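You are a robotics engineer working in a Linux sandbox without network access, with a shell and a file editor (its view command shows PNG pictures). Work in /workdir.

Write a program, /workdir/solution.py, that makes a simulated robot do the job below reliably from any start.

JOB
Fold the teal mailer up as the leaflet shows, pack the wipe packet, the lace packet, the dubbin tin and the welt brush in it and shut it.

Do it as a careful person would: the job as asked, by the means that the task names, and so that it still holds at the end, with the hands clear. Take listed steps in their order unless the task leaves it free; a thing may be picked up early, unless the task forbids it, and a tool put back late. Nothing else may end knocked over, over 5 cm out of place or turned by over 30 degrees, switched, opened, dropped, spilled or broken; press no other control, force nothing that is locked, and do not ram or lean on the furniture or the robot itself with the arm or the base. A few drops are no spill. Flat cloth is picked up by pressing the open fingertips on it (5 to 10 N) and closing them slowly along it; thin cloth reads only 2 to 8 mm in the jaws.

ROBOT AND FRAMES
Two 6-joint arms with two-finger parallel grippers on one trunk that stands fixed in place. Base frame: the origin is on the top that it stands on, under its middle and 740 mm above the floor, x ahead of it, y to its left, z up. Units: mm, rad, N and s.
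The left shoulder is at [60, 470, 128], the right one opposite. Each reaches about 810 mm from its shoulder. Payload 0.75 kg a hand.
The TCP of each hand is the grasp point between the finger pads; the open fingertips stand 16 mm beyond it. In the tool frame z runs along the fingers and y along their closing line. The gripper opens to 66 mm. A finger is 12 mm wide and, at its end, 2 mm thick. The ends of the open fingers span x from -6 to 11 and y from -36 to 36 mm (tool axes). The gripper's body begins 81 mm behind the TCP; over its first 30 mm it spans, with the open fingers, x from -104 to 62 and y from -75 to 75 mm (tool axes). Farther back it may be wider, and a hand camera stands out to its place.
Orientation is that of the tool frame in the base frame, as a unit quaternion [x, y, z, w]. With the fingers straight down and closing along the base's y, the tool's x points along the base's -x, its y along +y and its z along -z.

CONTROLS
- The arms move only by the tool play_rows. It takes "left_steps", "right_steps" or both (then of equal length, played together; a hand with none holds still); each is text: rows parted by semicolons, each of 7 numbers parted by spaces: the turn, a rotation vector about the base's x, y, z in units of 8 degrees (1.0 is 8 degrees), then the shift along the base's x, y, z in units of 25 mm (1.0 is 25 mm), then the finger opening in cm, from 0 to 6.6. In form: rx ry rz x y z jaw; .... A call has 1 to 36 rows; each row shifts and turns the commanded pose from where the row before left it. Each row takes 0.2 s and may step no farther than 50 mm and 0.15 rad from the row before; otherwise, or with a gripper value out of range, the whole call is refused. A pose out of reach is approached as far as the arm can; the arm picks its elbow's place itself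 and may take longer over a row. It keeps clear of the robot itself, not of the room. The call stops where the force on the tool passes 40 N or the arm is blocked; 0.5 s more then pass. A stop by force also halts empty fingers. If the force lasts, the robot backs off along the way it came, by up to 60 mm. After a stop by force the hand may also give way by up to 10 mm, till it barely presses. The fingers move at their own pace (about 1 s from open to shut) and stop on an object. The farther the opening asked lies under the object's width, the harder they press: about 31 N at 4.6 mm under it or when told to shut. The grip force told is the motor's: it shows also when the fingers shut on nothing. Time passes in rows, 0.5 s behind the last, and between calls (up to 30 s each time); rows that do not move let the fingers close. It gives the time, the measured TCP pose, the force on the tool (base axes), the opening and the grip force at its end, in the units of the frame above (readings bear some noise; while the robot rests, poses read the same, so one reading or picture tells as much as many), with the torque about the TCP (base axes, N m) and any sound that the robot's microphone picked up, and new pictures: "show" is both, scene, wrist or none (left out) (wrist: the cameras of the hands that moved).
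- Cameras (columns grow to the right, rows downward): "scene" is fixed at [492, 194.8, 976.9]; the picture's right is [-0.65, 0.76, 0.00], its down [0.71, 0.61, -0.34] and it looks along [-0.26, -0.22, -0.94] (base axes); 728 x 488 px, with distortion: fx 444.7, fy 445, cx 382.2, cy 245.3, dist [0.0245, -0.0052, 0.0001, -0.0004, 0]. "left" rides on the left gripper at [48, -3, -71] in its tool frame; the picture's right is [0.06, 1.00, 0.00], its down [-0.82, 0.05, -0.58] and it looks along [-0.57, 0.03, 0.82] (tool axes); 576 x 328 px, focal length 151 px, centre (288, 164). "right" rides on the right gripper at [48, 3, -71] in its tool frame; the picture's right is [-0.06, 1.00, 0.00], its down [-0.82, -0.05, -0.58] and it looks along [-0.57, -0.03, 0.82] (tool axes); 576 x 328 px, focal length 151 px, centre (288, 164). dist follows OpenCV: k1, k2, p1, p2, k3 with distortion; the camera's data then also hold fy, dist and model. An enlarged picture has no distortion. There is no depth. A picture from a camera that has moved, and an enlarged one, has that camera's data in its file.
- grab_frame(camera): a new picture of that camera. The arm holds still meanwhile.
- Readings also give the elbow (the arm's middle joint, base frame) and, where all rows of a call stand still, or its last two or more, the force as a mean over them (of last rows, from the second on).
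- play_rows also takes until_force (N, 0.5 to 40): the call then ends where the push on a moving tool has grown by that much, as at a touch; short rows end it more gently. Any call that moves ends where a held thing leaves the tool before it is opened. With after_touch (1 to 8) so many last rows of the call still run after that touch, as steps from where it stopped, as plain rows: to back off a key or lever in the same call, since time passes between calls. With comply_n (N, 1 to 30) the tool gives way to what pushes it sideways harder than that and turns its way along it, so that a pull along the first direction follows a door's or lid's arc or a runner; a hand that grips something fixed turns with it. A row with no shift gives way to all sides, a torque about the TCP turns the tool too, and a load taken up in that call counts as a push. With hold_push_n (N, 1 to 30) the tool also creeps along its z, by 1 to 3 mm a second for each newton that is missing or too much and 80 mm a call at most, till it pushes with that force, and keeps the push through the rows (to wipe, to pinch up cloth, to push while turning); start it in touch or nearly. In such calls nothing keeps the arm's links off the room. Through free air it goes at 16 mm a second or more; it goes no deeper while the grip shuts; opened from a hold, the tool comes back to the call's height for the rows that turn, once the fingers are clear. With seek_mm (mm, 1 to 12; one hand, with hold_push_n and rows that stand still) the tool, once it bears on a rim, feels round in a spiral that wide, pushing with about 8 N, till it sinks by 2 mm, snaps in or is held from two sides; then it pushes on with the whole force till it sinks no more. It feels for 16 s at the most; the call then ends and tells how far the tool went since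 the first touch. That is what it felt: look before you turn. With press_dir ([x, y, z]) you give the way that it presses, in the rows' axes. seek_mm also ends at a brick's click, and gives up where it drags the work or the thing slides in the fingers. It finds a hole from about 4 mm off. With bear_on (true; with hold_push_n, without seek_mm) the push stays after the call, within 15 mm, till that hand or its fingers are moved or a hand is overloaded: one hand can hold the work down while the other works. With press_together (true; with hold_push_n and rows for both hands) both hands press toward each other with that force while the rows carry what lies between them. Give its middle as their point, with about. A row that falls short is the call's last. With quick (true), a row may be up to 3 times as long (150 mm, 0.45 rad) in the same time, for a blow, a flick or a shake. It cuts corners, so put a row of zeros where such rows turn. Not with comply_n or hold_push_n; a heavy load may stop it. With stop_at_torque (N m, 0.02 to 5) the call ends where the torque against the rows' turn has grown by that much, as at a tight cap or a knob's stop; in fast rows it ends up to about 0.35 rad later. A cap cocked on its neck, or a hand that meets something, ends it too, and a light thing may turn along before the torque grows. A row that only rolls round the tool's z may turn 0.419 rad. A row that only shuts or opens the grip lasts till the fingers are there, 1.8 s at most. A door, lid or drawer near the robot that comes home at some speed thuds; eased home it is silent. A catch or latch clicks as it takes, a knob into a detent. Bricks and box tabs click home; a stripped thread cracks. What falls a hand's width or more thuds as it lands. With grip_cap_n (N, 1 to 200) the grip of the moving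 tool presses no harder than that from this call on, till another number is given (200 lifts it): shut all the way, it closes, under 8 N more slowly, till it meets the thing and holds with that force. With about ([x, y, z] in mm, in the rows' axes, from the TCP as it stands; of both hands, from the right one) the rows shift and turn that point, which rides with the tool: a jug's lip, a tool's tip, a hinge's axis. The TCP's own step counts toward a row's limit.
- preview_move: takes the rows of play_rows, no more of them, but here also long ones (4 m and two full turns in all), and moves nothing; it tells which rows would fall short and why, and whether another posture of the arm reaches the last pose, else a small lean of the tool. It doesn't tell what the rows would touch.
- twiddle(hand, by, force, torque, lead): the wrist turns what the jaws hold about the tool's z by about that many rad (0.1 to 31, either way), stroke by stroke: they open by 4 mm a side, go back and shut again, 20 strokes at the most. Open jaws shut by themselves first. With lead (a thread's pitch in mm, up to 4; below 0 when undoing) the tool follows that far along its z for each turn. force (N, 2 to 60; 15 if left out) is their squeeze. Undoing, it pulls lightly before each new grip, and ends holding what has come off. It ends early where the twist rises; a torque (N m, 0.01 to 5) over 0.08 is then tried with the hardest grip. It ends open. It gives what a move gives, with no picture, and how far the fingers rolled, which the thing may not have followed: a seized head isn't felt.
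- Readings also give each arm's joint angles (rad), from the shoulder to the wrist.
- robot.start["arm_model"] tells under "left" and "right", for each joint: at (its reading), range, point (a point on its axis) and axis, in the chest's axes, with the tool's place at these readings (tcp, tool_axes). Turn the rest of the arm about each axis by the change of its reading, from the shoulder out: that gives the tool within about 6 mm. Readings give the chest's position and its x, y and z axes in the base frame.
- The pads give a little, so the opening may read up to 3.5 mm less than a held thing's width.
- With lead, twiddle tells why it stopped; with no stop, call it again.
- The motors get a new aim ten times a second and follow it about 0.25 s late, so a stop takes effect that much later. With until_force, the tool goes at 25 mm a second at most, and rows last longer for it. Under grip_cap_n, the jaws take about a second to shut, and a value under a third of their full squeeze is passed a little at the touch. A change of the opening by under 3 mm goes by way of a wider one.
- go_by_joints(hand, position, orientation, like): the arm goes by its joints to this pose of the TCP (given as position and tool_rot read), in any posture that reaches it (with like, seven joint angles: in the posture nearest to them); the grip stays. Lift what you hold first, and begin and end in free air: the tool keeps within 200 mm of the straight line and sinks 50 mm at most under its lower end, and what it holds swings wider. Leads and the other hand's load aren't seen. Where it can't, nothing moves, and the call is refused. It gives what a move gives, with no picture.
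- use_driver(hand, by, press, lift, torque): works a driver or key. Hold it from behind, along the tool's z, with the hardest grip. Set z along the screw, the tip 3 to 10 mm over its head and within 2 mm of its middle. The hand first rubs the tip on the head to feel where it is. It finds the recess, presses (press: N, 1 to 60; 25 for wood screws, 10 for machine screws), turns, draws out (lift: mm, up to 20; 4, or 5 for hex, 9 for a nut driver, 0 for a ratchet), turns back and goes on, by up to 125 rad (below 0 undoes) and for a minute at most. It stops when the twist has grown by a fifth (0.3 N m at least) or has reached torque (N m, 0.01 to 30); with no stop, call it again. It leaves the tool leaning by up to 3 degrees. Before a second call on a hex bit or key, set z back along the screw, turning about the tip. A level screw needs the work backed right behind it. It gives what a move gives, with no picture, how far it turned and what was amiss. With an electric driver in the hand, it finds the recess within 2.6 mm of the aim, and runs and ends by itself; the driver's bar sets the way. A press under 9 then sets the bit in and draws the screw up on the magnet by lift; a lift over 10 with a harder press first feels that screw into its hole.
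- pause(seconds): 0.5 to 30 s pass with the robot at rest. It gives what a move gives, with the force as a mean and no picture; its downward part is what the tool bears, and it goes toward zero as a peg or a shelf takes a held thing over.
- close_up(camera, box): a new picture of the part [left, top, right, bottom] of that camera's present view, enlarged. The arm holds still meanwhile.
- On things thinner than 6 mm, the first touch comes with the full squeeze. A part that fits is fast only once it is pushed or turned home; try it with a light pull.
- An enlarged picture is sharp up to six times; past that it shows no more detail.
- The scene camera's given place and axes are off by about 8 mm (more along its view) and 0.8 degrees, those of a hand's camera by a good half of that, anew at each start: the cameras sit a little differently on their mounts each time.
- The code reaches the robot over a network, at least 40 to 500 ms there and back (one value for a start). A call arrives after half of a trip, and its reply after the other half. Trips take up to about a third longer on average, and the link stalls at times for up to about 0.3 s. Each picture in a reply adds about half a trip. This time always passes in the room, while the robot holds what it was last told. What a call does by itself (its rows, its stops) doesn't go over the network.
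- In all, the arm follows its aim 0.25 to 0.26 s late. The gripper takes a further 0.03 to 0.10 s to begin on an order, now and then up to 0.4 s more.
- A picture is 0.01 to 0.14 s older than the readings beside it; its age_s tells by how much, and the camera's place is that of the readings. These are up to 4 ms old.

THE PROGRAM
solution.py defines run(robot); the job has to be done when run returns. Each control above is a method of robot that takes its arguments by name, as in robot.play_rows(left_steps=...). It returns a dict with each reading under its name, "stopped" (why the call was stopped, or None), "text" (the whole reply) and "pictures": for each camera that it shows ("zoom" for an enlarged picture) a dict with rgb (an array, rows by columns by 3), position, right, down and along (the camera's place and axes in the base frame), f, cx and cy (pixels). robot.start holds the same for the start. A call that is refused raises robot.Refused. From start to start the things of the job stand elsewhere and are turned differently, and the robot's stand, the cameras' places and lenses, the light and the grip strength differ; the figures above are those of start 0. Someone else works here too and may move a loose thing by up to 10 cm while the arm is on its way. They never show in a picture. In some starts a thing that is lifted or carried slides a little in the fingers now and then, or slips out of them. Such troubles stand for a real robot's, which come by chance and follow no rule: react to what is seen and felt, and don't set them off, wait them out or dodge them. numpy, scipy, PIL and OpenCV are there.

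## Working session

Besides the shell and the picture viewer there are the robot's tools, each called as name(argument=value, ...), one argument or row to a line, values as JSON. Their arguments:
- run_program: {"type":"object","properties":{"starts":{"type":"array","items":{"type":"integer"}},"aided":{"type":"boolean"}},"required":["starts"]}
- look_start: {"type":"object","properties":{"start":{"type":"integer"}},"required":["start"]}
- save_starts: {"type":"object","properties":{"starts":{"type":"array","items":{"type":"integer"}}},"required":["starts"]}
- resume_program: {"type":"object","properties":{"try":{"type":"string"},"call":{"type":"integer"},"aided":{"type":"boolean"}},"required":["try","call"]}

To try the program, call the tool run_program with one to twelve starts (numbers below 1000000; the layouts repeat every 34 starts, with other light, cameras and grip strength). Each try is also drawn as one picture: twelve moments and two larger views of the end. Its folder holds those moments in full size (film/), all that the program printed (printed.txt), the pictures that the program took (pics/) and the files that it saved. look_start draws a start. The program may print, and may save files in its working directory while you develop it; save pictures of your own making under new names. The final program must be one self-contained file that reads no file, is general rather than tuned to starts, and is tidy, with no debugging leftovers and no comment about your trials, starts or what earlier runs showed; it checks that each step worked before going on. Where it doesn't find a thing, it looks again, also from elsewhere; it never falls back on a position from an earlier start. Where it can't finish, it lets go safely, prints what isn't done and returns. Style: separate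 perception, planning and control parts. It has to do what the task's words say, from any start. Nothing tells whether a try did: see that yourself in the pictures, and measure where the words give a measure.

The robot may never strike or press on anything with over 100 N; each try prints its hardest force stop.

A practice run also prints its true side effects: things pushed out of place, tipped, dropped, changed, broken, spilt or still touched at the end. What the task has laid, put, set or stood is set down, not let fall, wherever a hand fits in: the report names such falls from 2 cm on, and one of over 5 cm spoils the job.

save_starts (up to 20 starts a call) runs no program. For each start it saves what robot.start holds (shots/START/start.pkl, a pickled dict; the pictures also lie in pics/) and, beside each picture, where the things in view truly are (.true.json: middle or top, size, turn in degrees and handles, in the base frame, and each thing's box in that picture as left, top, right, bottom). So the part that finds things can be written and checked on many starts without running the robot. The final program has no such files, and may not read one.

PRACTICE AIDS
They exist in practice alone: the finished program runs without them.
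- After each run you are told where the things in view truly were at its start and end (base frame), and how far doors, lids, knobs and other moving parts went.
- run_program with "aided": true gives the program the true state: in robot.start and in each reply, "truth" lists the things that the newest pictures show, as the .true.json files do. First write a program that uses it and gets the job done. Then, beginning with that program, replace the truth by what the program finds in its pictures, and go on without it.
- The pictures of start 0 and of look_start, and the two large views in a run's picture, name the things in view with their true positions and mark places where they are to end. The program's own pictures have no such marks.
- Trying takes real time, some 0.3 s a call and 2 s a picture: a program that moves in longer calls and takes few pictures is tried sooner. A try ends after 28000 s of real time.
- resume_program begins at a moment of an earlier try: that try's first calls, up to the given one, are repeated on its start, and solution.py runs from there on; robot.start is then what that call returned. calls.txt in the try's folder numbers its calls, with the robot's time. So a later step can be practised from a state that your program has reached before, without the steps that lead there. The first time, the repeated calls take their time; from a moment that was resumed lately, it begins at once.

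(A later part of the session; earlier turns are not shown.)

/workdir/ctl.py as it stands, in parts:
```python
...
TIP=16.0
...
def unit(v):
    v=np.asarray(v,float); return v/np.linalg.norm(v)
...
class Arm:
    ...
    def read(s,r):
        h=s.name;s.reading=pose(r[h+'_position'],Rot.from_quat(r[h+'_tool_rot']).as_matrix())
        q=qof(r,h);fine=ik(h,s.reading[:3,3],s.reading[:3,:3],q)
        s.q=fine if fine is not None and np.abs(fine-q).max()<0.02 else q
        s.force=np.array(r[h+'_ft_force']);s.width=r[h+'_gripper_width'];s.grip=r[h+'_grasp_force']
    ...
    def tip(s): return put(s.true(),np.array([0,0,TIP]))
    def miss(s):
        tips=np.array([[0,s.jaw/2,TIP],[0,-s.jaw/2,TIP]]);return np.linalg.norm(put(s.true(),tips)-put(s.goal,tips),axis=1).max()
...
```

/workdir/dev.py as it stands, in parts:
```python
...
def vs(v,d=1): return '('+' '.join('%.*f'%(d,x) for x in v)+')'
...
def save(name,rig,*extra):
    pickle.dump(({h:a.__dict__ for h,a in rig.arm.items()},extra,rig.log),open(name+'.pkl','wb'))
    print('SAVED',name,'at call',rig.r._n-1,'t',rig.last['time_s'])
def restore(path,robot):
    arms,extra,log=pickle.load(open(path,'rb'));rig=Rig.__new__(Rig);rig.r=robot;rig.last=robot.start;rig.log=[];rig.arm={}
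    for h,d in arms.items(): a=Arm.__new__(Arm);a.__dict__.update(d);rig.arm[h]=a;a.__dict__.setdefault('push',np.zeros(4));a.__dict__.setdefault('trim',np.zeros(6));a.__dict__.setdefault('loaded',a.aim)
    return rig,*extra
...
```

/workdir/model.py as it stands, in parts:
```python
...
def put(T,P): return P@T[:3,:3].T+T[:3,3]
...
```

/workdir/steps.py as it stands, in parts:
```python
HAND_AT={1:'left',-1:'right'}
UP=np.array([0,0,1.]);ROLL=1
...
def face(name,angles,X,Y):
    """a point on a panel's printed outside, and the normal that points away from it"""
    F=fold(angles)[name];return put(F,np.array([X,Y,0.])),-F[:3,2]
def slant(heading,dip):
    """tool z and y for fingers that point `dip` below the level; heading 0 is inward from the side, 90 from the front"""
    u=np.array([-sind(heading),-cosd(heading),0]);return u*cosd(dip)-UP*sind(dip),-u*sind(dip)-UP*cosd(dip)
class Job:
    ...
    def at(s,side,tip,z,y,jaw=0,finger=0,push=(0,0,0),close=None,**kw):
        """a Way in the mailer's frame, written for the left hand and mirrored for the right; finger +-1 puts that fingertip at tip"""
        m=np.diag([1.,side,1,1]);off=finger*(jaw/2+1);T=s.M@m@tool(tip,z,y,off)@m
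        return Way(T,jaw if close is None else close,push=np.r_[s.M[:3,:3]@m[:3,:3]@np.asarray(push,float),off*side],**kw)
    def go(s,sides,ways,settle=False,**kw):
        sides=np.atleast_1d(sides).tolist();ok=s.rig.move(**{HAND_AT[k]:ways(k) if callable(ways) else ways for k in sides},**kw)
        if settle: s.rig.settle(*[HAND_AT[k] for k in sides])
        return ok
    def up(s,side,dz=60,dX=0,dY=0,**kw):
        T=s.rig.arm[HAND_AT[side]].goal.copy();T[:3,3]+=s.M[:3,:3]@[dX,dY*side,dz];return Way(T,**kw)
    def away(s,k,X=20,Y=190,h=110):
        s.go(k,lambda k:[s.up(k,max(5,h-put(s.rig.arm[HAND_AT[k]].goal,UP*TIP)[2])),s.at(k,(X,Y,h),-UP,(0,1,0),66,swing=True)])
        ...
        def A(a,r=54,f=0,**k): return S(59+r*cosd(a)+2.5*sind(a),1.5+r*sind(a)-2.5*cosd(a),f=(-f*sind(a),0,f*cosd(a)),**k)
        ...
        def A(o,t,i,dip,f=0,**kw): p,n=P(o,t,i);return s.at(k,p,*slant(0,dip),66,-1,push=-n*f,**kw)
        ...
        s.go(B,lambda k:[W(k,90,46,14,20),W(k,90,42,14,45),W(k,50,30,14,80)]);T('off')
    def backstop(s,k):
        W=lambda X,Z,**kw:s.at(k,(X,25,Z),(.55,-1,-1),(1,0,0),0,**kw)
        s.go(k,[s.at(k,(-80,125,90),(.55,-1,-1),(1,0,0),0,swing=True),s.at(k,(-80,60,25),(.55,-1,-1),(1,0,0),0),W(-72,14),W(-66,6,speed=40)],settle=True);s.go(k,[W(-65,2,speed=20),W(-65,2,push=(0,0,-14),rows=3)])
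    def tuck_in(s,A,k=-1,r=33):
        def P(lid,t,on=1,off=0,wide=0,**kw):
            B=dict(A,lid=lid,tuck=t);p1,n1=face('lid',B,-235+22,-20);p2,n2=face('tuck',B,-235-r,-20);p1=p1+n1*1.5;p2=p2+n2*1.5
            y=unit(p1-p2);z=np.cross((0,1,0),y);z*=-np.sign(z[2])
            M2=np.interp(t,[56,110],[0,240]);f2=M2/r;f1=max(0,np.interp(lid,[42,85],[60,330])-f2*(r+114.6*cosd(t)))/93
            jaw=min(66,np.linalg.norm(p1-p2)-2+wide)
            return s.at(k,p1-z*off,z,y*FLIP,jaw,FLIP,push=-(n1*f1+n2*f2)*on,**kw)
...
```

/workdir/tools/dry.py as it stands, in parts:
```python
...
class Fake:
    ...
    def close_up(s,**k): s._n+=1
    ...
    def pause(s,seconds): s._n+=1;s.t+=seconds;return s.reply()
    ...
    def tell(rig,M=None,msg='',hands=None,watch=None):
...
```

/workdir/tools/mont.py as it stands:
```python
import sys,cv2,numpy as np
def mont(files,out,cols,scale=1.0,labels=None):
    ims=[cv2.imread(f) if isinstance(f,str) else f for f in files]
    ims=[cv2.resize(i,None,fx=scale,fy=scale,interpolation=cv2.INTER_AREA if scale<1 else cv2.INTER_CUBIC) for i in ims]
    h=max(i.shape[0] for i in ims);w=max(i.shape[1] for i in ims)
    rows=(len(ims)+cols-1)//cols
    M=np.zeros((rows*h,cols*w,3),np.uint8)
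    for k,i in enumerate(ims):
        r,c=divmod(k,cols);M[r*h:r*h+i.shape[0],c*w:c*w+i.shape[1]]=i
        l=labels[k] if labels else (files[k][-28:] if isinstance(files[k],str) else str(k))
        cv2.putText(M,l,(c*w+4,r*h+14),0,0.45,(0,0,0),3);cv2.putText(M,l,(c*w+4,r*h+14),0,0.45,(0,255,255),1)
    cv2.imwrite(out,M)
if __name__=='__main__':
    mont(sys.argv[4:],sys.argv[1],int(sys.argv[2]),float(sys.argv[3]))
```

resume_program(
  try="049_start23",
  call=272,
  aided=true,
)

```text
start 23: the program ran to its end; ended at 682 s after 29 calls; force stops 0; side effects: none; picture: runs/054_start23/film.png
truly, at the start (base frame, mm): teal mailer middle [228.0, 7.0, 2.0], turned 88.0 degrees; wipe packet middle [173.0, 325.0, 9.0], turned 32.0 degrees; teal mailer inside top [224.0, 7.0, 3.0], turned 88.0 degrees; lace packet middle [69.0, 249.0, 9.0], turned -11.0 degrees; dubbin tin middle [171.0, -372.0, 9.0], turned -29.0 degrees; welt brush middle [247.0, -301.0, 10.0], turned 85.0 degrees; teal mailer left front ear middle [313.0, -117.0, 2.0], turned to -0.0 degrees (shut 90.0, open 0.0); teal mailer right front ear middle [320.0, 125.0, 2.0], turned to -0.0 degrees (shut 90.0, open 0.0); teal mailer left inner wall middle [222.0, -190.0, 2.0], turned to 0.0 degrees (shut 90.0, open 0.0); teal mailer front wall middle [317.0, 4.0, 2.0], turned to 0.0 degrees (shut 90.0, open 0.0); teal mailer left wall top middle [223.0, -156.0, 2.0], turned to 0.0 degrees (shut 90.0, open 0.0); teal mailer left outer wall middle [224.0, -122.0, 2.0], turned to -0.0 degrees (shut 90.0, open 0.0); teal mailer right outer wall middle [232.0, 135.0, 2.0], turned to -0.0 degrees (shut 90.0, open 0.0); teal mailer right wall top middle [233.0, 169.0,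 2.0], turned to 0.0 degrees (shut 90.0, open 0.0); teal mailer right inner wall middle [234.0, 203.0, 2.0], turned to 0.0 degrees (shut 90.0, open 0.0); teal mailer right back ear middle [143.0, 130.0, 2.0], turned to 0.0 degrees (shut 90.0, open 0.0)
truly, at the end (base frame, mm): teal mailer middle [171.0, 2.0, 2.0], turned 91.0 degrees; wipe packet middle [173.0, 325.0, 9.0], turned 32.0 degrees; teal mailer inside top [167.0, 2.0, 3.0], turned 91.0 degrees; lace packet middle [69.0, 249.0, 9.0], turned -11.0 degrees; dubbin tin middle [171.0, -372.0, 9.0], turned -29.0 degrees; welt brush middle [247.0, -301.0, 10.0], turned 85.0 degrees; teal mailer left lid wing middle [164.0, -87.0, 89.0], turned to 87.5 degrees (shut 90.0, open 0.0); teal mailer right lid wing middle [161.0, 89.0, 89.0], turned to 87.5 degrees (shut 90.0, open 0.0); teal mailer left wall top middle [173.0, -94.0, 63.0], turned to 90.0 degrees (shut 90.0, open 0.0); teal mailer right wall top middle [169.0, 97.0, 63.0], turned to 90.1 degrees (shut 90.0, open 0.0); teal mailer left outer wall middle [173.0, -97.0, 32.0], turned to 89.5 degrees (shut 90.0, open 0.0); teal mailer left front ear middle [208.0, -93.0, 32.0], turned to 89.5 degrees (shut 90.0, open 0.0); teal mailer right outer wall middle [169.0, 100.0, 32.0], turned to 89.5 degrees (shut 90.0, open 0.0); teal mailer right front ear middle [204.0, 97.0, 32.0], turned to 89.5 degrees (shut 90.0, open 0.0); teal mailer left inner wall middle [173.0, -90.0, 33.0], turned to 89.4 degrees (shut 90.0, open 0.0); teal mailer right inner wall middle [169.0, 93.0, 33.0], turned to 89.2 degrees (shut 90.0, open 0.0)
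truly, parts that move: teal mailer left front ear turns from 90 (shut) to 0 (open) degrees: -0 at the start, -0 to 89.5 on the way, 89.5 at the end; teal mailer right front ear turns from 90 (shut) to 0 (open) degrees: -0 at the start, -0 to 89.5 on the way, 89.5 at the end; teal mailer left inner wall turns from 90 (shut) to 0 (open) degrees: 0 at the start, 0 to 99.2 on the way, 89.4 at the end; teal mailer front wall turns from 90 (shut) to 0 (open) degrees: 0 at the start, 0 to 86.2 on the way, 86.2 at the end; teal mailer left wall top turns from 90 (shut) to 0 (open) degrees: 0 at the start, 0 to 90.5 on the way, 90 at the end; teal mailer left outer wall turns from 90 (shut) to 0 (open) degrees: -0 at the start, -0 to 89.6 on the way, 89.5 at the end; teal mailer right outer wall turns from 90 (shut) to 0 (open) degrees: -0 at the start, -0 to 89.9 on the way, 89.5 at the end; teal mailer right wall top turns from 90 (shut) to 0 (open) degrees: 0 at the start, 0 to 90.5 on the way, 90.1 at the end
```

```bash
cd /workdir && ./lg; sed -i 's/^FLIP=1/FLIP=-1/' steps.py;  ./mk runs/049_start23/g.pkl 2>&1| tail -12; d=$(ls -d runs/* | tail -1); python3 tools/mont.py view/a.png 1 1 $(ls $d/pics/*zoom.png | tail -1)
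```

```text
runs/054_start23
moved #14 l(61 239 160) e(1 -1 0) F(1 -3 1) w66 r(15 -237 163) e(-2 2 3) F(1 1 0) w66 | (175 1 2) 91 0 bear-=90 fear+=90 fear-=90 inner-=99 outer+=90 outer-=90 top+=81 top-=80
SAVED g at call 14 t 640.4
held #20 l(-74 120 142) e(-0 -0 4) F(-0 0 0) w2 r(-74 -121 137) e(-0 0 -1) F(-0 -3 0) w2 | (175 2 2) 91 0 bear+=90 tuck=56
lid #21 l(10 120 87) e(1 -0 8) F(-2 5 23) w3 r(7 -120 86) e(-2 0 7) F(-7 -7 16) w2 | (175 2 2) 92 0 inner+=89 inner-=89 top+=90 top-=90 wing+=-3 wing-=-3
back #22 l(-23 111 130) e(-1 0 1) F(-2 2 8) w2 r(-21 -110 129) e(1 0 0) F(-2 -2 0) w2 | (175 1 7) 92 4 wing+=45 wing-=43
wings #23 l(-16 84 129) e(-1 -0 1) F(-2 2 6) w2 r(-16 -85 126) e(-1 -0 -2) F(-3 -1 0) w2 | (174 0 7) 91 4 lid=26 wing+=93 wing-=93
lid #24 l(12 85 98) e(3 1 -0) F(-1 1 6) w2 r(8 -84 97) e(-1 1 -1) F(-4 -2 0) w2 | (173 -1 5) 91 2 wing+=91 wing-=95
open #26 l(11 88 96) e(1 1 -2) F(3 -3 -1) w14 r(12 -88 100) e(2 -1 1) F(4 4 -2) w14 | (171 2 2) 91 0 wing+=88 wing-=88
off #27 l(49 142 160) e(-0 1 -3) F(3 -3 -1) w14 r(49 -141 165) e(0 0 2) F(2 2 0) w14 | (171 2 2) 91 0 tuck=55
end #28 l(21 240 160) e(1 0 0) F(2 -2 0) w66 r(18 -240 158) e(-1 0 -2) F(2 3 0) w66 | (171 2 2) 91 0 
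SAVED h at call 29 t 681.2
off t=36 gap 23 low 62 62 mast 217 l q4 1.7..2.1 q3,5=0.8,-1.9 r q4 1.7..2.1 q3,5=0.9,-1.9 
end t=42 gap 169 low 150 150 mast 226 l q4 1.4..1.7 q3,5=-0.1,1.0 r q4 1.4..1.7 q3,5=-0.0,1.0 
stop t=49 gap 226 low 12 208 mast 42 l q4 0.5..1.3 q3,5=-2.0,2.0 r q4 1.4..1.4 q3,5=-0.0,1.0 
ready t=53 gap 31 low 12 183 mast 48 l q4 0.5..0.5 q3,5=-2.0,2.0 r q4 1.4..1.6 q3,5=-0.4,-0.1 
tuck t=55 gap 27 low 12 173 mast 48 l q4 0.5..0.5 q3,5=-2.0,2.0 r q4 1.5..1.6 q3,5=0.1,-0.3 
tuck t=57 gap 76 low 12 137 mast 48 l q4 0.5..0.5 q3,5=-2.0,2.0 r q4 1.6..1.7 q3,5=0.4,-0.4 
tuck t=58 gap 76 low 12 105 mast 48 l q4 0.5..0.5 q3,5=-2.0,2.0 r q4 1.8..1.8 q3,5=0.6,-0.5 
tuck t=60 gap 78 low 12 88 mast 48 l q4 0.5..0.5 q3,5=-2.0,2.0 r q4 1.9..1.9 q3,5=0.6,-0.5 
free t=62 gap 80 low 12 80 mast 48 l q4 0.5..0.5 q3,5=-2.0,2.0 r q4 1.7..1.9 q3,5=0.4,-0.5 
pressed t=64 gap 74 low 12 100 mast 48 l q4 0.5..0.5 q3,5=-2.0,2.0 r q4 1.4..1.6 q3,5=0.1,-0.4 
up t=66 gap 74 low 12 106 mast 48 l q4 0.5..0.5 q3,5=-2.0,2.0 r q4 1.4..1.6 q3,5=0.0,-0.4 
stop off t=68 gap 103 low 14 176 mast 46 l q4 0.5..0.5 q3,5=-1.4,1.5 r q4 1.6..1.6 q3,5=0.0,-0.4 
```

View /workdir/view/a.png

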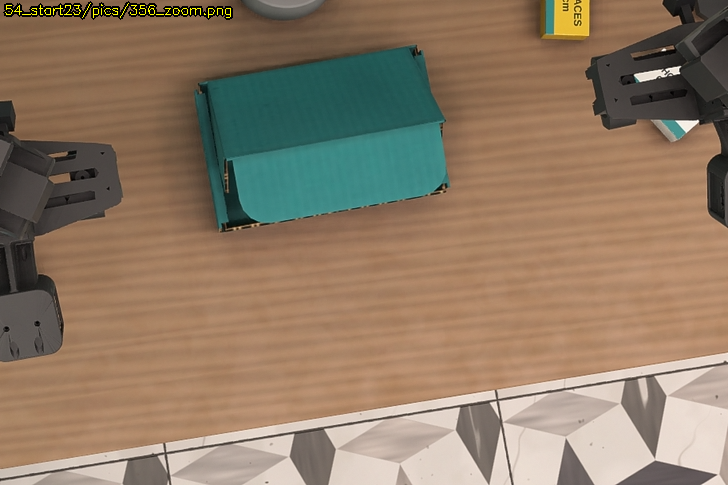

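```bash
cd /workdir
python3 - <<'EOF'
s=open('steps.py').read()
s=s.replace("s.at(k,(X,25,Z),(.55","s.at(k,(X,36,Z),(.55").replace("(-80,60,25)","(-78,72,28)").replace("-235+22,-20);p2,n2=face('tuck',B,-235-r,-20)","-235+22,-30);p2,n2=face('tuck',B,-235-r,-30)")
open('steps.py','w').write(s)
EOF
cat > e.py <<'EOF'
@quiet
def run(robot):
    rig,M,SC=restore('/workdir/runs/054_start23/h.pkl',robot);J=Job(rig,M);s=J
    B=[1,-1];A={'back':84}
    s.tuck_in(dict(A,lid=44,tuck=55))
    s.away(B,X=20,Y=240,h=160);tell(rig,J.M,'end')
    if not globals().get('DRY'): rig.r.pause(seconds=10);rig.r.close_up(camera='scene',box=[330,160,560,360])
    save('i',rig,J.M,SC)
EOF
./mk runs/054_start23/h.pkl | cut -c1-50
```

```text
stop t=7 gap 238 low 12 208 mast 44 l q4 0.5..1.3 
ready t=11 gap 33 low 12 182 mast 50 l q4 0.5..0.5
tuck t=13 gap 29 low 12 173 mast 50 l q4 0.5..0.5 
tuck t=15 gap 77 low 12 137 mast 50 l q4 0.5..0.5 
tuck t=16 gap 77 low 12 105 mast 50 l q4 0.5..0.5 
tuck t=17 gap 79 low 12 88 mast 50 l q4 0.5..0.5 q
free t=20 gap 80 low 12 80 mast 50 l q4 0.5..0.5 q
pressed t=22 gap 75 low 12 100 mast 50 l q4 0.5..0
up t=24 gap 75 low 12 106 mast 50 l q4 0.5..0.5 q3
stop off t=26 gap 104 low 14 176 mast 47 l q4 0.5.
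end t=30 gap 133 low 125 185 mast 137 l q4 0.6..1.
```

resume_program(
  try="054_start23",
  call=301,
  aided=true,
)

```text
start 23: the program ran to its end; ended at 738 s after 22 calls; force stops 1, the hardest at 49 N; side effects: none; picture: runs/055_start23/film.png
truly, at the start (base frame, mm): teal mailer middle [228.0, 7.0, 2.0], turned 88.0 degrees; wipe packet middle [173.0, 325.0, 9.0], turned 32.0 degrees; teal mailer inside top [224.0, 7.0, 3.0], turned 88.0 degrees; lace packet middle [69.0, 249.0, 9.0], turned -11.0 degrees; dubbin tin middle [171.0, -372.0, 9.0], turned -29.0 degrees; welt brush middle [247.0, -301.0, 10.0], turned 85.0 degrees; teal mailer left front ear middle [313.0, -117.0, 2.0], turned to -0.0 degrees (shut 90.0, open 0.0); teal mailer right front ear middle [320.0, 125.0, 2.0], turned to -0.0 degrees (shut 90.0, open 0.0); teal mailer left inner wall middle [222.0, -190.0, 2.0], turned to 0.0 degrees (shut 90.0, open 0.0); teal mailer front wall middle [317.0, 4.0, 2.0], turned to 0.0 degrees (shut 90.0, open 0.0); teal mailer left wall top middle [223.0, -156.0, 2.0], turned to 0.0 degrees (shut 90.0, open 0.0); teal mailer left outer wall middle [224.0, -122.0, 2.0], turned to -0.0 degrees (shut 90.0, open 0.0); teal mailer right outer wall middle [232.0, 135.0, 2.0], turned to -0.0 degrees (shut 90.0, open 0.0); teal mailer right wall top middle [233.0, 169.0, 2.0], turned to 0.0 degrees (shut 90.0, open 0.0); teal mailer right inner wall middle [234.0, 203.0, 2.0], turned to 0.0 degrees (shut 90.0, open 0.0); teal mailer right back ear middle [143.0, 130.0, 2.0], turned to 0.0 degrees (shut 90.0, open 0.0)
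truly, at the end (base frame, mm): teal mailer middle [248.0, -23.0, 2.0], turned 79.0 degrees; wipe packet middle [173.0, 325.0, 9.0], turned 32.0 degrees; lace packet middle [69.0, 249.0, 9.0], turned -11.0 degrees; dubbin tin middle [171.0, -372.0, 9.0], turned -29.0 degrees; welt brush middle [247.0, -301.0, 10.0], turned 85.0 degrees; teal mailer left lid wing middle [221.0, -108.0, 93.0], turned to 86.9 degrees (shut 90.0, open 0.0); teal mailer left wall top middle [230.0, -116.0, 63.0], turned to 89.8 degrees (shut 90.0, open 0.0); teal mailer left outer wall middle [229.0, -120.0, 32.0], turned to 89.5 degrees (shut 90.0, open 0.0); teal mailer left back ear middle [195.0, -110.0, 33.0], turned to 89.5 degrees (shut 90.0, open 0.0); teal mailer left inner wall middle [231.0, -113.0, 33.0], turned to 89.5 degrees (shut 90.0, open 0.0); teal mailer left front ear middle [264.0, -123.0, 33.0], turned to 89.5 degrees (shut 90.0, open 0.0); teal mailer right lid wing middle [254.0, 66.0, 93.0], turned to 86.9 degrees (shut 90.0, open 0.0); teal mailer right wall top middle [265.0, 71.0, 63.0], turned to 90.0 degrees (shut 90.0, open 0.0); teal mailer right back ear middle [230.0, 77.0, 33.0], turned to 89.5 degrees (shut 90.0, open 0.0); teal mailer tuck flap middle [279.0, -29.0, 137.0], turned to 79.4 degrees (shut 90.0, open 0.0); teal mailer lid middle [220.0, -18.0, 106.0], turned to 45.6 degrees (shut 90.0, open 0.0)
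truly, parts that move: teal mailer left front ear turns from 90 (shut) to 0 (open) degrees: -0 at the start, -0 to 89.5 on the way, 89.5 at the end; teal mailer right front ear turns from 90 (shut) to 0 (open) degrees: -0 at the start, -0 to 89.6 on the way, 89.5 at the end; teal mailer left inner wall turns from 90 (shut) to 0 (open) degrees: 0 at the start, 0 to 99.2 on the way, 89.5 at the end; teal mailer front wall turns from 90 (shut) to 0 (open) degrees: 0 at the start, 0 to 86.2 on the way, 85.9 at the end; teal mailer left wall top turns from 90 (shut) to 0 (open) degrees: 0 at the start, 0 to 90.4 on the way, 89.8 at the end; teal mailer left outer wall turns from 90 (shut) to 0 (open) degrees: -0 at the start, -0 to 89.6 on the way, 89.5 at the end; teal mailer right outer wall turns from 90 (shut) to 0 (open) degrees: -0 at the start, -0 to 89.9 on the way, 89.5 at the end; teal mailer right wall top turns from 90 (shut) to 0 (open) degrees: 0 at the start, 0 to 90.5 on the way, 90 at the end
```

```bash
cd /workdir && ./lg; d=$(ls -d runs/* | tail -1); python3 tools/mont.py view/a.png 3 0.55 $(ls $d/pics/*zoom.png | tail -5)
```

```text
runs/055_start23
  !! None ["left hand out of reach, approached as far as the arm can: row 21 (row 21: the arm would meet the robot's body; short by 20.0 mm and 0.0 rad)"]
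stop #2 l(-67 32 7) e(-2 -4 5) F(-0 -1 25) w0 r(21 -242 157) e(-2 -1 -3) F(1 2 -0) w66 | (173 2 2) 91 0 back=84 bear+=90 bear-=90 front=86 fear+=90 inner+=89 lid=49 outer+=90 top+=90 wing+=88
ready #7 l(-67 32 7) e(-2 -4 5) F(-0 1 24) w0 r(11 30 152) e(-1 0 0) F(1 2 -2) w50 | (173 2 2) 91 0 tuck=55 wing-=87
tuck #8 l(-67 32 7) e(-2 -4 5) F(-1 1 23) w0 r(16 32 132) e(-4 2 3) F(4 -3 3) w44 | (174 3 2) 91 0 lid=52 tuck=79
tuck #10 l(-67 32 7) e(-2 -4 5) F(-1 2 22) w0 r(11 33 116) e(-12 3 3) F(3 -6 1) w38 | (173 2 2) 90 0 lid=56 tuck=128
tuck #12 l(-67 32 7) e(-2 -4 5) F(-2 2 24) w0 r(8 35 97) e(-23 6 3) F(-1 -8 1) w37 | (172 2 2) 90 0 lid=58 tuck=136
tuck #14 l(-67 32 7) e(-2 -4 5) F(-1 1 23) w0 r(10 37 87) e(-25 7 5) F(2 2 2) w41 | (172 2 2) 90 0 lid=64 tuck=134
free #16 l(-67 32 7) e(-2 -4 5) F(-0 2 23) w0 r(42 6 91) e(-9 5 15) F(2 10 13) w64 | (188 -26 2) 87 0 lid=59 tuck=97
  !! stopped in row 5 (right hand): the force on the tool passed its limit at 49 N (the readings are from after the stop); the commanded pose is now the measured one []
pressed #17 l(-67 31 7) e(0 0 0) F(-1 3 4) w0 r(24 11 116) e(0 0 0) F(-4 -4 8) w58 | (208 -24 17) 88 15 lid=51 tuck=109
  !! stopped in row 6 (right hand): the held thing left the tool; the commanded pose is now the measured one []
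up #18 l(-67 31 7) e(0 0 0) F(-0 -1 1) w0 r(67 4 124) e(0 0 0) F(1 2 5) w61 | (264 -27 20) 91 18 lid=46 tuck=103
stop off #19 l(-84 138 104) e(-2 -3 6) F(-0 -2 -1) w0 r(67 4 122) e(1 0 -2) F(1 2 4) w61 | (264 -27 20) 91 18 tuck=104
end #20 l(20 237 163) e(0 -3 3) F(-1 3 -1) w66 r(22 -238 167) e(2 3 7) F(2 3 2) w66 | (248 -23 2) 79 0 fear-=90 inner-=90 outer-=90 top-=90 tuck=79
SAVED i at call 22 t 726.0
```

View /workdir/view/a.png

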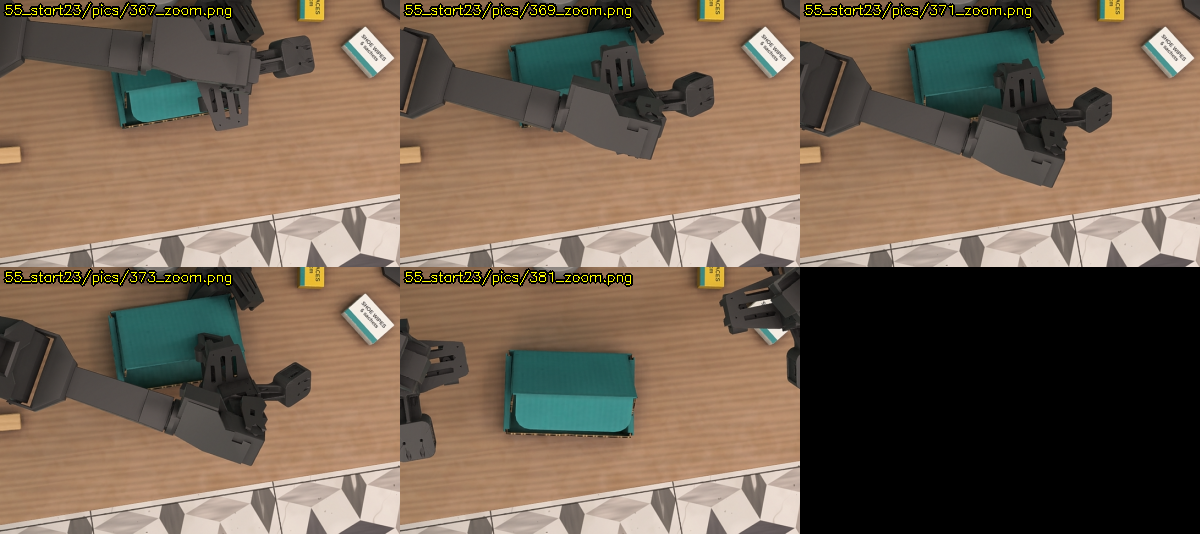

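```bash
cd /workdir
python3 - <<'EOF'
s=open('steps.py').read()
a=s.index("    def backstop(s,k):")
s=s[:a]+'''    def follow(s,k,ways,within=3,tries=3,most=12):
        """lead the fingertips through the ways against a load that is learnt from how far they trail"""
        a=s.rig.arm[HAND_AT[k]]
        for w in ways:
            for _ in range(tries):
                w.push=np.r_[np.clip(a.push[:3]+a.lag()*[.15,0,.7],-most,most),0];w.rows=2
                s.go(k,w)
                if np.linalg.norm(a.lag()[[0,2]])<within: break
    def backstop(s,k):
        W=lambda X,Z,Y=62,**kw:s.at(k,(X,Y,Z),(.55,-.8,-1),(1,0,0),0,**kw)
        s.go(k,[W(-85,90,125,swing=True),W(-78,28,80),W(-72,14),W(-66,6,speed=40)],settle=True);s.go(k,[W(-65,2,speed=20),W(-65,2,push=(0,0,-14),rows=3)])
    def tuck_in(s,A,k=-1,r=30):
        def P(lid,t,off=0,wide=0,**kw):
            B=dict(A,lid=lid,tuck=t);p1,n1=face('lid',B,-235+22,-56);p2,n2=face('tuck',B,-235-r,-56);p1=p1+n1*1.5;p2=p2+n2*1.5
            y=unit(p1-p2);z=np.cross((0,1,0),y);z*=-np.sign(z[2])
            return s.at(k,p1-z*off,z,y*FLIP,min(66,np.linalg.norm(p1-p2)-2+wide),FLIP,**kw)
        T=lambda m:tell(s.rig,s.M,m+vs(s.rig.arm[HAND_AT[k]].push[:3]));l,t=A['lid'],A['tuck']
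        s.backstop(-k);T('stop')
        s.go(k,[P(l,t,off=50,swing=True),P(l,t,off=6)],settle=True);T('ready')
        for w in ((l,t),(l+2,68),(52,80),(55,92),(58,102),(61,108),(66,108),(71,106),(76,103),(79,100)):
            s.follow(k,[P(*w)]);T('tuck')
        if not globals().get('DRY'): s.rig.r.close_up(camera='scene',box=[330,160,560,360])
        def L(lid,f=0,off=0,dip=90,**kw):
            p,n=face('lid',dict(A,lid=lid),-235+22,-56);z,y=slant(90,dip);return s.at(k,p+UP*(1.5+off),z,-y*FLIP,50,FLIP,push=(0,0,-f),**kw)
        s.go(k,[P(79,100,push=(0,0,-3),rows=4)]);T('slack')
        s.go(k,[L(80,3,dip=48)],speed=50);T('free')
        s.go(k,[L(88,4,dip=70,speed=40),L(96,5,dip=85,speed=40),L(96,12,dip=85,rows=2)],hold=2);T('pressed')
        s.go(k,[L(96,dip=85,rows=2),L(90,off=60,dip=85)]);T('up')
        s.go(-k,[s.up(-k,4,-3,rows=2),s.up(-k,20,-12,20),s.up(-k,90,-15,70)]);T('stop off')
FLIP=-1
'''
open('steps.py','w').write(s)
s=open('ctl.py').read()
s=s.replace("    def miss(s):","    def lag(s): return put(s.goal,np.array([0,0,TIP]))-s.tip()\n    def miss(s):")
open('ctl.py','w').write(s)
EOF
sed -i 's/lid=44/lid=49/' e.py; ./mk runs/054_start23/h.pkl | cut -c1-80|awk 'NR<4||NR>11'
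```

```text
stop(0.0 0.0 0.0) t=7 gap 247 low 16 208 mast 47 l q4 0.5..1.3 q3,5=-1.7,1.8 r q
ready(0.0 0.0 0.0) t=11 gap 36 low 16 179 mast 52 l q4 0.5..0.5 q3,5=-1.7,1.8 r 
tuck(0.0 0.0 0.0) t=12 gap 33 low 16 174 mast 52 l q4 0.5..0.5 q3,5=-1.7,1.8 r qTraceback (most recent call last):
  File "/workdir/tools/dry.py", line 71, in <module>
    if __name__=='__main__': main(sys.argv[1])
                             ~~~~^^^^^^^^^^^^^
  File "/workdir/tools/dry.py", line 70, in main
    g['run'].inner(fake)
    ~~~~~~~~~~~~~~^^^^^^
  File "<string>", line 593, in run
  File "<string>", line 523, in tuck_in
  File "<string>", line 509, in follow
  File "<string>", line 354, in go
  File "<string>", line 257, in move
  File "<string>", line 223, in path
  File "<string>", line 216, in reach
Stuck: the right hand cannot reach [202.  59. 125.] None
```

resume_program(
  try="054_start23",
  call=301,
  aided=true,
)

```text
start 23: the program ran to its end; ended at 722 s after 22 calls; force stops 0; side effects: kit mailer flap is still touched; kit mailer back is still touched; picture: runs/056_start23/film.png
truly, at the start (base frame, mm): teal mailer middle [228.0, 7.0, 2.0], turned 88.0 degrees; wipe packet middle [173.0, 325.0, 9.0], turned 32.0 degrees; teal mailer inside top [224.0, 7.0, 3.0], turned 88.0 degrees; lace packet middle [69.0, 249.0, 9.0], turned -11.0 degrees; dubbin tin middle [171.0, -372.0, 9.0], turned -29.0 degrees; welt brush middle [247.0, -301.0, 10.0], turned 85.0 degrees; teal mailer left front ear middle [313.0, -117.0, 2.0], turned to -0.0 degrees (shut 90.0, open 0.0); teal mailer right front ear middle [320.0, 125.0, 2.0], turned to -0.0 degrees (shut 90.0, open 0.0); teal mailer left inner wall middle [222.0, -190.0, 2.0],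 turned to 0.0 degrees (shut 90.0, open 0.0); teal mailer front wall middle [317.0, 4.0, 2.0], turned to 0.0 degrees (shut 90.0, open 0.0); teal mailer left wall top middle [223.0, -156.0, 2.0], turned to 0.0 degrees (shut 90.0, open 0.0); teal mailer left outer wall middle [224.0, -122.0, 2.0], turned to -0.0 degrees (shut 90.0, open 0.0); teal mailer right outer wall middle [232.0, 135.0, 2.0], turned to -0.0 degrees (shut 90.0, open 0.0); teal mailer right wall top middle [233.0, 169.0, 2.0], turned to 0.0 degrees (shut 90.0, open 0.0); teal mailer right inner wall middle [234.0, 203.0, 2.0], turned to 0.0 degrees (shut 90.0, open 0.0); teal mailer right back ear middle [143.0, 130.0, 2.0], turned to 0.0 degrees (shut 90.0, open 0.0)
truly, at the end (base frame, mm): teal mailer middle [171.0, 1.0, 2.0], turned 91.0 degrees; wipe packet middle [173.0, 325.0, 9.0], turned 32.0 degrees; lace packet middle [69.0, 249.0, 9.0], turned -11.0 degrees; dubbin tin middle [171.0, -372.0, 9.0], turned -29.0 degrees; welt brush middle [247.0, -301.0, 10.0], turned 85.0 degrees; teal mailer right back ear middle [135.0, 96.0, 33.0], turned to 89.5 degrees (shut 90.0, open 0.0); teal mailer tuck flap middle [209.0, 2.0, 110.0], turned to 100.3 degrees (shut 90.0, open 0.0); teal mailer right lid wing middle [165.0, 89.0, 81.0], turned to 87.9 degrees (shut 90.0, open 0.0); teal mailer back wall middle [109.0, 0.0, 32.0], turned to 84.3 degrees (shut 90.0, open 0.0); teal mailer right outer wall middle [170.0, 100.0, 32.0], turned to 89.5 degrees (shut 90.0, open 0.0); teal mailer lid middle [151.0, 1.0, 98.0], turned to 56.8 degrees (shut 90.0, open 0.0); teal mailer right wall top middle [170.0, 96.0, 63.0], turned to 90.0 degrees (shut 90.0, open 0.0); teal mailer right front ear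 middle [205.0, 97.0, 32.0], turned to 89.5 degrees (shut 90.0, open 0.0); teal mailer front wall middle [232.0, 2.0, 32.0], turned to 86.1 degrees (shut 90.0, open 0.0); teal mailer left lid wing middle [167.0, -87.0, 81.0], turned to 87.9 degrees (shut 90.0, open 0.0); teal mailer left wall top middle [172.0, -94.0, 63.0], turned to 89.8 degrees (shut 90.0, open 0.0)
truly, parts that move: teal mailer left front ear turns from 90 (shut) to 0 (open) degrees: -0 at the start, -0 to 89.5 on the way, 89.5 at the end; teal mailer right front ear turns from 90 (shut) to 0 (open) degrees: -0 at the start, -0 to 89.5 on the way, 89.5 at the end; teal mailer left inner wall turns from 90 (shut) to 0 (open) degrees: 0 at the start, 0 to 89.4 on the way, 89.4 at the end; teal mailer front wall turns from 90 (shut) to 0 (open) degrees: 0 at the start, 0 to 86.1 on the way, 86.1 at the end; teal mailer left wall top turns from 90 (shut) to 0 (open) degrees: 0 at the start, 0 to 89.9 on the way, 89.8 at the end; teal mailer left outer wall turns from 90 (shut) to 0 (open) degrees: -0 at the start, -0 to 89.5 on the way, 89.5 at the end; teal mailer right outer wall turns from 90 (shut) to 0 (open) degrees: -0 at the start, -0 to 89.5 on the way, 89.5 at the end; teal mailer right wall top turns from 90 (shut) to 0 (open) degrees: 0 at the start, 0 to 90.1 on the way, 90 at the end
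```

```bash
cd /workdir && ./lg; d=$(ls -d runs/* | tail -1); python3 tools/mont.py view/a.png 2 0.7 $(ls $d/pics/*zoom.png | tail -2)
```

```text
runs/056_start23
stop(0.0 0.0 0.0) #6 l(-66 60 6) e(-1 -2 4) F(0 -5 26) w0 r(21 -242 157) e(-2 -1 -3) F(2 1 -0) w66 | (172 2 2) 91 0 back=84 bear+=90 bear-=90 front=86 fear+=90 inner-=89 lid=49 outer+=90 top+=90 wing+=88 wing-=87
ready(0.0 0.0 0.0) #11 l(-66 60 6) e(-1 -2 4) F(-0 -0 26) w0 r(18 57 143) e(1 1 -2) F(1 5 1) w47 | (172 2 2) 91 0 tuck=55
tuck(-0.1 0.0 1.4) #12 l(-66 60 6) e(-1 -2 4) F(0 -1 27) w0 r(18 57 136) e(-1 1 -2) F(2 8 1) w47 | (172 2 2) 91 0 
tuck(-0.3 0.0 -1.4) #14 l(-66 60 6) e(-1 -2 4) F(-0 -1 26) w0 r(21 54 131) e(0 -2 -2) F(1 -3 2) w45 | (171 0 2) 90 0 tuck=69
tuck(-0.7 0.0 -1.8) #16 l(-66 60 6) e(-1 -2 4) F(-0 -1 27) w0 r(22 55 127) e(1 -1 -1) F(1 -2 1) w42 | (171 1 2) 91 0 lid=52 tuck=78
tuck(-1.4 0.0 -0.3) #19 l(-66 60 6) e(-1 -2 4) F(-0 -1 26) w0 r(23 56 121) e(0 -0 0) F(6 8 3) w39 | (172 2 2) 91 0 lid=54 top-=90 tuck=90
tuck(-2.2 0.0 -0.3) #22 l(-66 60 6) e(-1 -2 4) F(-1 -1 27) w0 r(23 55 116) e(0 -1 1) F(6 7 2) w36 | (171 1 2) 91 0 lid=57 tuck=100
  File "solution.py", line 223, in path
    for t in np.arange(1,9)/8: qs.append(s.reach(blend(T0,T,t),qs[-1]))
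  File "solution.py", line 216, in reach
    if q is None or (q<QLO+0.02).any() or (q>QHI-0.02).any(): raise Stuck(f'the {s.name} hand cannot reach {np.round(T[:3,3])} {q}')
<run_path>.Stuck: the right hand cannot reach [202.  59. 125.] None
```

View /workdir/view/a.png

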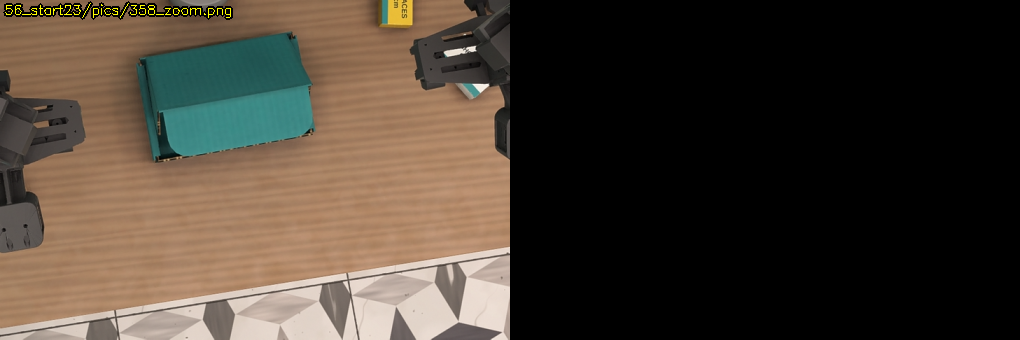

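```bash
cd /workdir && python3 - <<'EOF'
s=open('steps.py').read()
s=s.replace("z*=-np.sign(z[2])\n","z=unit(z*-np.sign(z[2])-[0,.4,0])\n").replace("z,y=slant(90,dip);return s.at(k,p+UP*(1.5+off),z,","z,y=slant(90,dip);return s.at(k,p+UP*(1.5+off),z-[0,.4,0],").replace("-56)","-50)")
open('steps.py','w').write(s)
EOF
./mk runs/054_start23/h.pkl | cut -c1-120|awk 'NR<4||NR>11'
```

```text
stop(0.0 0.0 0.0) t=7 gap 247 low 16 208 mast 47 l q4 0.5..1.3 q3,5=-1.7,1.8 r q4 1.4..1.4 q3,5=-0.0,1.0 
ready(0.0 0.0 0.0) t=11 gap 51 low 16 168 mast 52 l q4 0.5..0.5 q3,5=-1.7,1.8 r q4 0.9..1.3 q3,5=-0.2,-0.2 
tuck(-0.0 0.0 -0.0) t=12 gap 47 low 16 162 mast 52 l q4 0.5..0.5 q3,5=-1.7,1.8 r q4 0.9..0.9 q3,5=-0.2,-0.2 
tuck(-0.0 0.0 0.0) t=23 gap 81 low 16 80 mast 52 l q4 0.5..0.5 q3,5=-1.7,1.8 r q4 1.4..1.4 q3,5=0.8,-0.6 
slack(0.0 0.0 -3.0) t=24 gap 82 low 16 80 mast 52 l q4 0.5..0.5 q3,5=-1.7,1.8 r q4 1.4..1.4 q3,5=0.8,-0.6 
free(0.0 0.0 -3.0) t=25 gap 83 low 16 70 mast 52 l q4 0.5..0.5 q3,5=-1.7,1.8 r q4 1.4..1.4 q3,5=0.8,-0.7 
pressed(0.0 0.0 -12.0) t=28 gap 74 low 16 76 mast 52 l q4 0.5..0.5 q3,5=-1.7,1.8 r q4 0.9..1.3 q3,5=0.2,-0.5 
up(0.0 0.0 0.0) t=30 gap 74 low 16 95 mast 52 l q4 0.5..0.5 q3,5=-1.7,1.8 r q4 0.9..1.1 q3,5=0.2,-0.5 
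stop off(0.0 0.0 0.0) t=32 gap 90 low 18 165 mast 50 l q4 0.5..0.7 q3,5=-1.1,1.2 r q4 1.1..1.1 q3,5=0.2,-0.5 
end t=36 gap 115 low 129 174 mast 106 l q4 0.7..1.4 q3,5=-0.1,1.1 r q4 1.1..1.4 q3,5=-0.0,1.0 
```

resume_program(
  try="054_start23",
  call=301,
  aided=true,
)

```text
start 23: the program ran to its end; ended at 770 s after 44 calls; force stops 0; side effects: none; picture: runs/057_start23/film.png
truly, at the start (base frame, mm): teal mailer middle [228.0, 7.0, 2.0], turned 88.0 degrees; wipe packet middle [173.0, 325.0, 9.0], turned 32.0 degrees; teal mailer inside top [224.0, 7.0, 3.0], turned 88.0 degrees; lace packet middle [69.0, 249.0, 9.0], turned -11.0 degrees; dubbin tin middle [171.0, -372.0, 9.0], turned -29.0 degrees; welt brush middle [247.0, -301.0, 10.0], turned 85.0 degrees; teal mailer left front ear middle [313.0, -117.0, 2.0], turned to -0.0 degrees (shut 90.0, open 0.0); teal mailer right front ear middle [320.0, 125.0, 2.0], turned to -0.0 degrees (shut 90.0, open 0.0); teal mailer left inner wall middle [222.0, -190.0, 2.0], turned to 0.0 degrees (shut 90.0, open 0.0); teal mailer front wall middle [317.0, 4.0, 2.0], turned to 0.0 degrees (shut 90.0, open 0.0); teal mailer left wall top middle [223.0, -156.0, 2.0], turned to 0.0 degrees (shut 90.0, open 0.0); teal mailer left outer wall middle [224.0, -122.0, 2.0], turned to -0.0 degrees (shut 90.0, open 0.0); teal mailer right outer wall middle [232.0, 135.0, 2.0], turned to -0.0 degrees (shut 90.0, open 0.0); teal mailer right wall top middle [233.0, 169.0, 2.0], turned to 0.0 degrees (shut 90.0, open 0.0); teal mailer right inner wall middle [234.0, 203.0, 2.0], turned to 0.0 degrees (shut 90.0, open 0.0); teal mailer right back ear middle [143.0, 130.0, 2.0], turned to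 0.0 degrees (shut 90.0, open 0.0)
truly, at the end (base frame, mm): teal mailer middle [163.0, -10.0, 2.0], turned 85.0 degrees; wipe packet middle [173.0, 325.0, 9.0], turned 32.0 degrees; teal mailer inside top [159.0, -10.0, 3.0], turned 85.0 degrees; lace packet middle [69.0, 249.0, 9.0], turned -11.0 degrees; dubbin tin middle [171.0, -372.0, 9.0], turned -29.0 degrees; welt brush middle [247.0, -301.0, 10.0], turned 85.0 degrees; teal mailer left wall top middle [155.0, -105.0, 63.0], turned to 89.5 degrees (shut 90.0, open 0.0); teal mailer right wall top middle [172.0, 85.0, 63.0], turned to 89.8 degrees (shut 90.0, open 0.0); teal mailer left front ear middle [190.0, -108.0, 32.0], turned to 89.5 degrees (shut 90.0, open 0.0); teal mailer left outer wall middle [155.0, -108.0, 32.0], turned to 89.5 degrees (shut 90.0, open 0.0); teal mailer left inner wall middle [155.0, -101.0, 33.0], turned to 89.9 degrees (shut 90.0, open 0.0); teal mailer left lid wing middle [148.0, -96.0, 38.0], turned to 89.0 degrees (shut 90.0, open 0.0); teal mailer right outer wall middle [172.0, 88.0, 32.0], turned to 89.5 degrees (shut 90.0, open 0.0); teal mailer right lid wing middle [164.0, 78.0, 38.0], turned to 89.0 degrees (shut 90.0, open 0.0); teal mailer right back ear middle [136.0, 88.0, 33.0], turned to 89.5 degrees (shut 90.0, open 0.0); teal mailer right inner wall middle [171.0, 81.0, 33.0], turned to 89.5 degrees (shut 90.0, open 0.0)
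truly, parts that move: teal mailer left front ear turns from 90 (shut) to 0 (open) degrees: -0 at the start, -0 to 89.5 on the way, 89.5 at the end; teal mailer right front ear turns from 90 (shut) to 0 (open) degrees: -0 at the start, -0 to 89.5 on the way, 89.5 at the end; teal mailer left inner wall turns from 90 (shut) to 0 (open) degrees: 0 at the start, 0 to 89.9 on the way, 89.9 at the end; teal mailer front wall turns from 90 (shut) to 0 (open) degrees: 0 at the start, 0 to 86.1 on the way, 86.1 at the end; teal mailer left wall top turns from 90 (shut) to 0 (open) degrees: 0 at the start, 0 to 89.9 on the way, 89.5 at the end; teal mailer left outer wall turns from 90 (shut) to 0 (open) degrees: -0 at the start, -0 to 89.5 on the way, 89.5 at the end; teal mailer right outer wall turns from 90 (shut) to 0 (open) degrees: -0 at the start, -0 to 89.5 on the way, 89.5 at the end; teal mailer right wall top turns from 90 (shut) to 0 (open) degrees: 0 at the start, 0 to 90.1 on the way, 89.8 at the end
```

```bash
cd /workdir && ./lg | sed 's/ l(.*) w0 r(/ r(/'; d=$(ls -d runs/* | tail -1); python3 tools/mont.py view/a.png 2 0.7 $(ls $d/pics/*zoom.png | tail -2)
```

```text
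runs/057_start23
stop(0.0 0.0 0.0) #5 r(21 -242 158) e(-2 -1 -2) F(2 2 -0) w66 | (172 2 2) 91 0 back=84 bear+=90 bear-=90 front=86 fear+=90 inner-=90 lid=49 outer+=90 top+=90 wing+=88 wing-=87
ready(0.0 0.0 0.0) #10 r(18 49 145) e(0 1 1) F(-1 -0 -2) w47 | (172 2 2) 91 0 top-=90 tuck=55
tuck(0.1 0.0 -4.0) #12 r(18 49 136) e(-1 -1 -2) F(0 1 2) w47 | (172 0 2) 91 0 tuck=60
tuck(-0.3 0.0 -1.6) #15 r(19 52 136) e(-2 2 3) F(0 0 -2) w45 | (171 0 2) 90 0 lid=53
tuck(-1.1 0.0 -3.4) #18 r(24 48 128) e(2 -2 -0) F(2 -0 1) w43 | (169 -3 2) 89 0 lid=58 tuck=65
tuck(-2.2 0.0 -2.7) #21 r(23 49 122) e(1 -1 1) F(2 -1 -1) w39 | (168 -3 2) 88 0 lid=61 tuck=82
tuck(-3.1 0.0 -3.4) #24 r(25 48 113) e(2 -2 -2) F(6 -1 1) w37 | (166 -4 2) 87 0 lid=66 tuck=95
tuck(-4.1 0.0 -3.8) #27 r(26 48 109) e(1 -2 -0) F(8 1 1) w34 | (166 -4 2) 87 0 lid=68 tuck=106
tuck(-4.1 0.0 -3.4) #30 r(28 49 102) e(-0 -1 0) F(6 -3 0) w34 | (166 -4 2) 87 0 lid=72 tuck=109
tuck(-1.9 0.0 -5.3) #33 r(26 51 90) e(-6 1 -3) F(1 -0 3) w35 | (163 -6 2) 85 0 tuck=114
tuck(-1.0 0.0 -3.4) #34 r(34 50 85) e(-1 -0 0) F(-3 -4 2) w38 | (163 -6 2) 85 0 lid=75 tuck=101 wing+=88 wing-=88
tuck(-0.9 0.0 -3.7) #35 r(37 49 80) e(1 -1 0) F(-3 -6 2) w36 | (163 -6 2) 85 0 lid=79 tuck=96
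  !! stopped in row 4 (right hand): the held thing left the tool; the commanded pose is now the measured one []
slack(0.0 0.0 0.0) #37 r(39 50 80) e(0 0 0) F(2 3 2) w36 | (163 -5 2) 85 0 inner+=89 tuck=93
free(0.0 0.0 -3.0) #38 r(48 51 85) e(6 1 11) F(-1 -1 0) w50 | (164 -5 2) 85 0 tuck=92
pressed(0.0 0.0 -12.0) #39 r(53 46 62) e(-0 -4 -1) F(0 2 3) w50 | (163 -10 2) 85 0 fear-=90 lid=97 tuck=82
up(0.0 0.0 0.0) #40 r(52 56 148) e(-0 5 15) F(-0 1 -2) w50 | (163 -10 2) 85 0 
stop off(0.0 0.0 0.0) #41 r(52 56 150) e(-0 6 17) F(-1 0 -3) w50 | (163 -10 2) 85 0 
end #42 l(20 238 163) e(-1 -2 3) F(-1 3 -2) w66 r(23 -237 171) e(2 3 11) F(1 2 -0) w66 | (163 -10 2) 85 0 outer-=90
SAVED i at call 44 t 757.3
```

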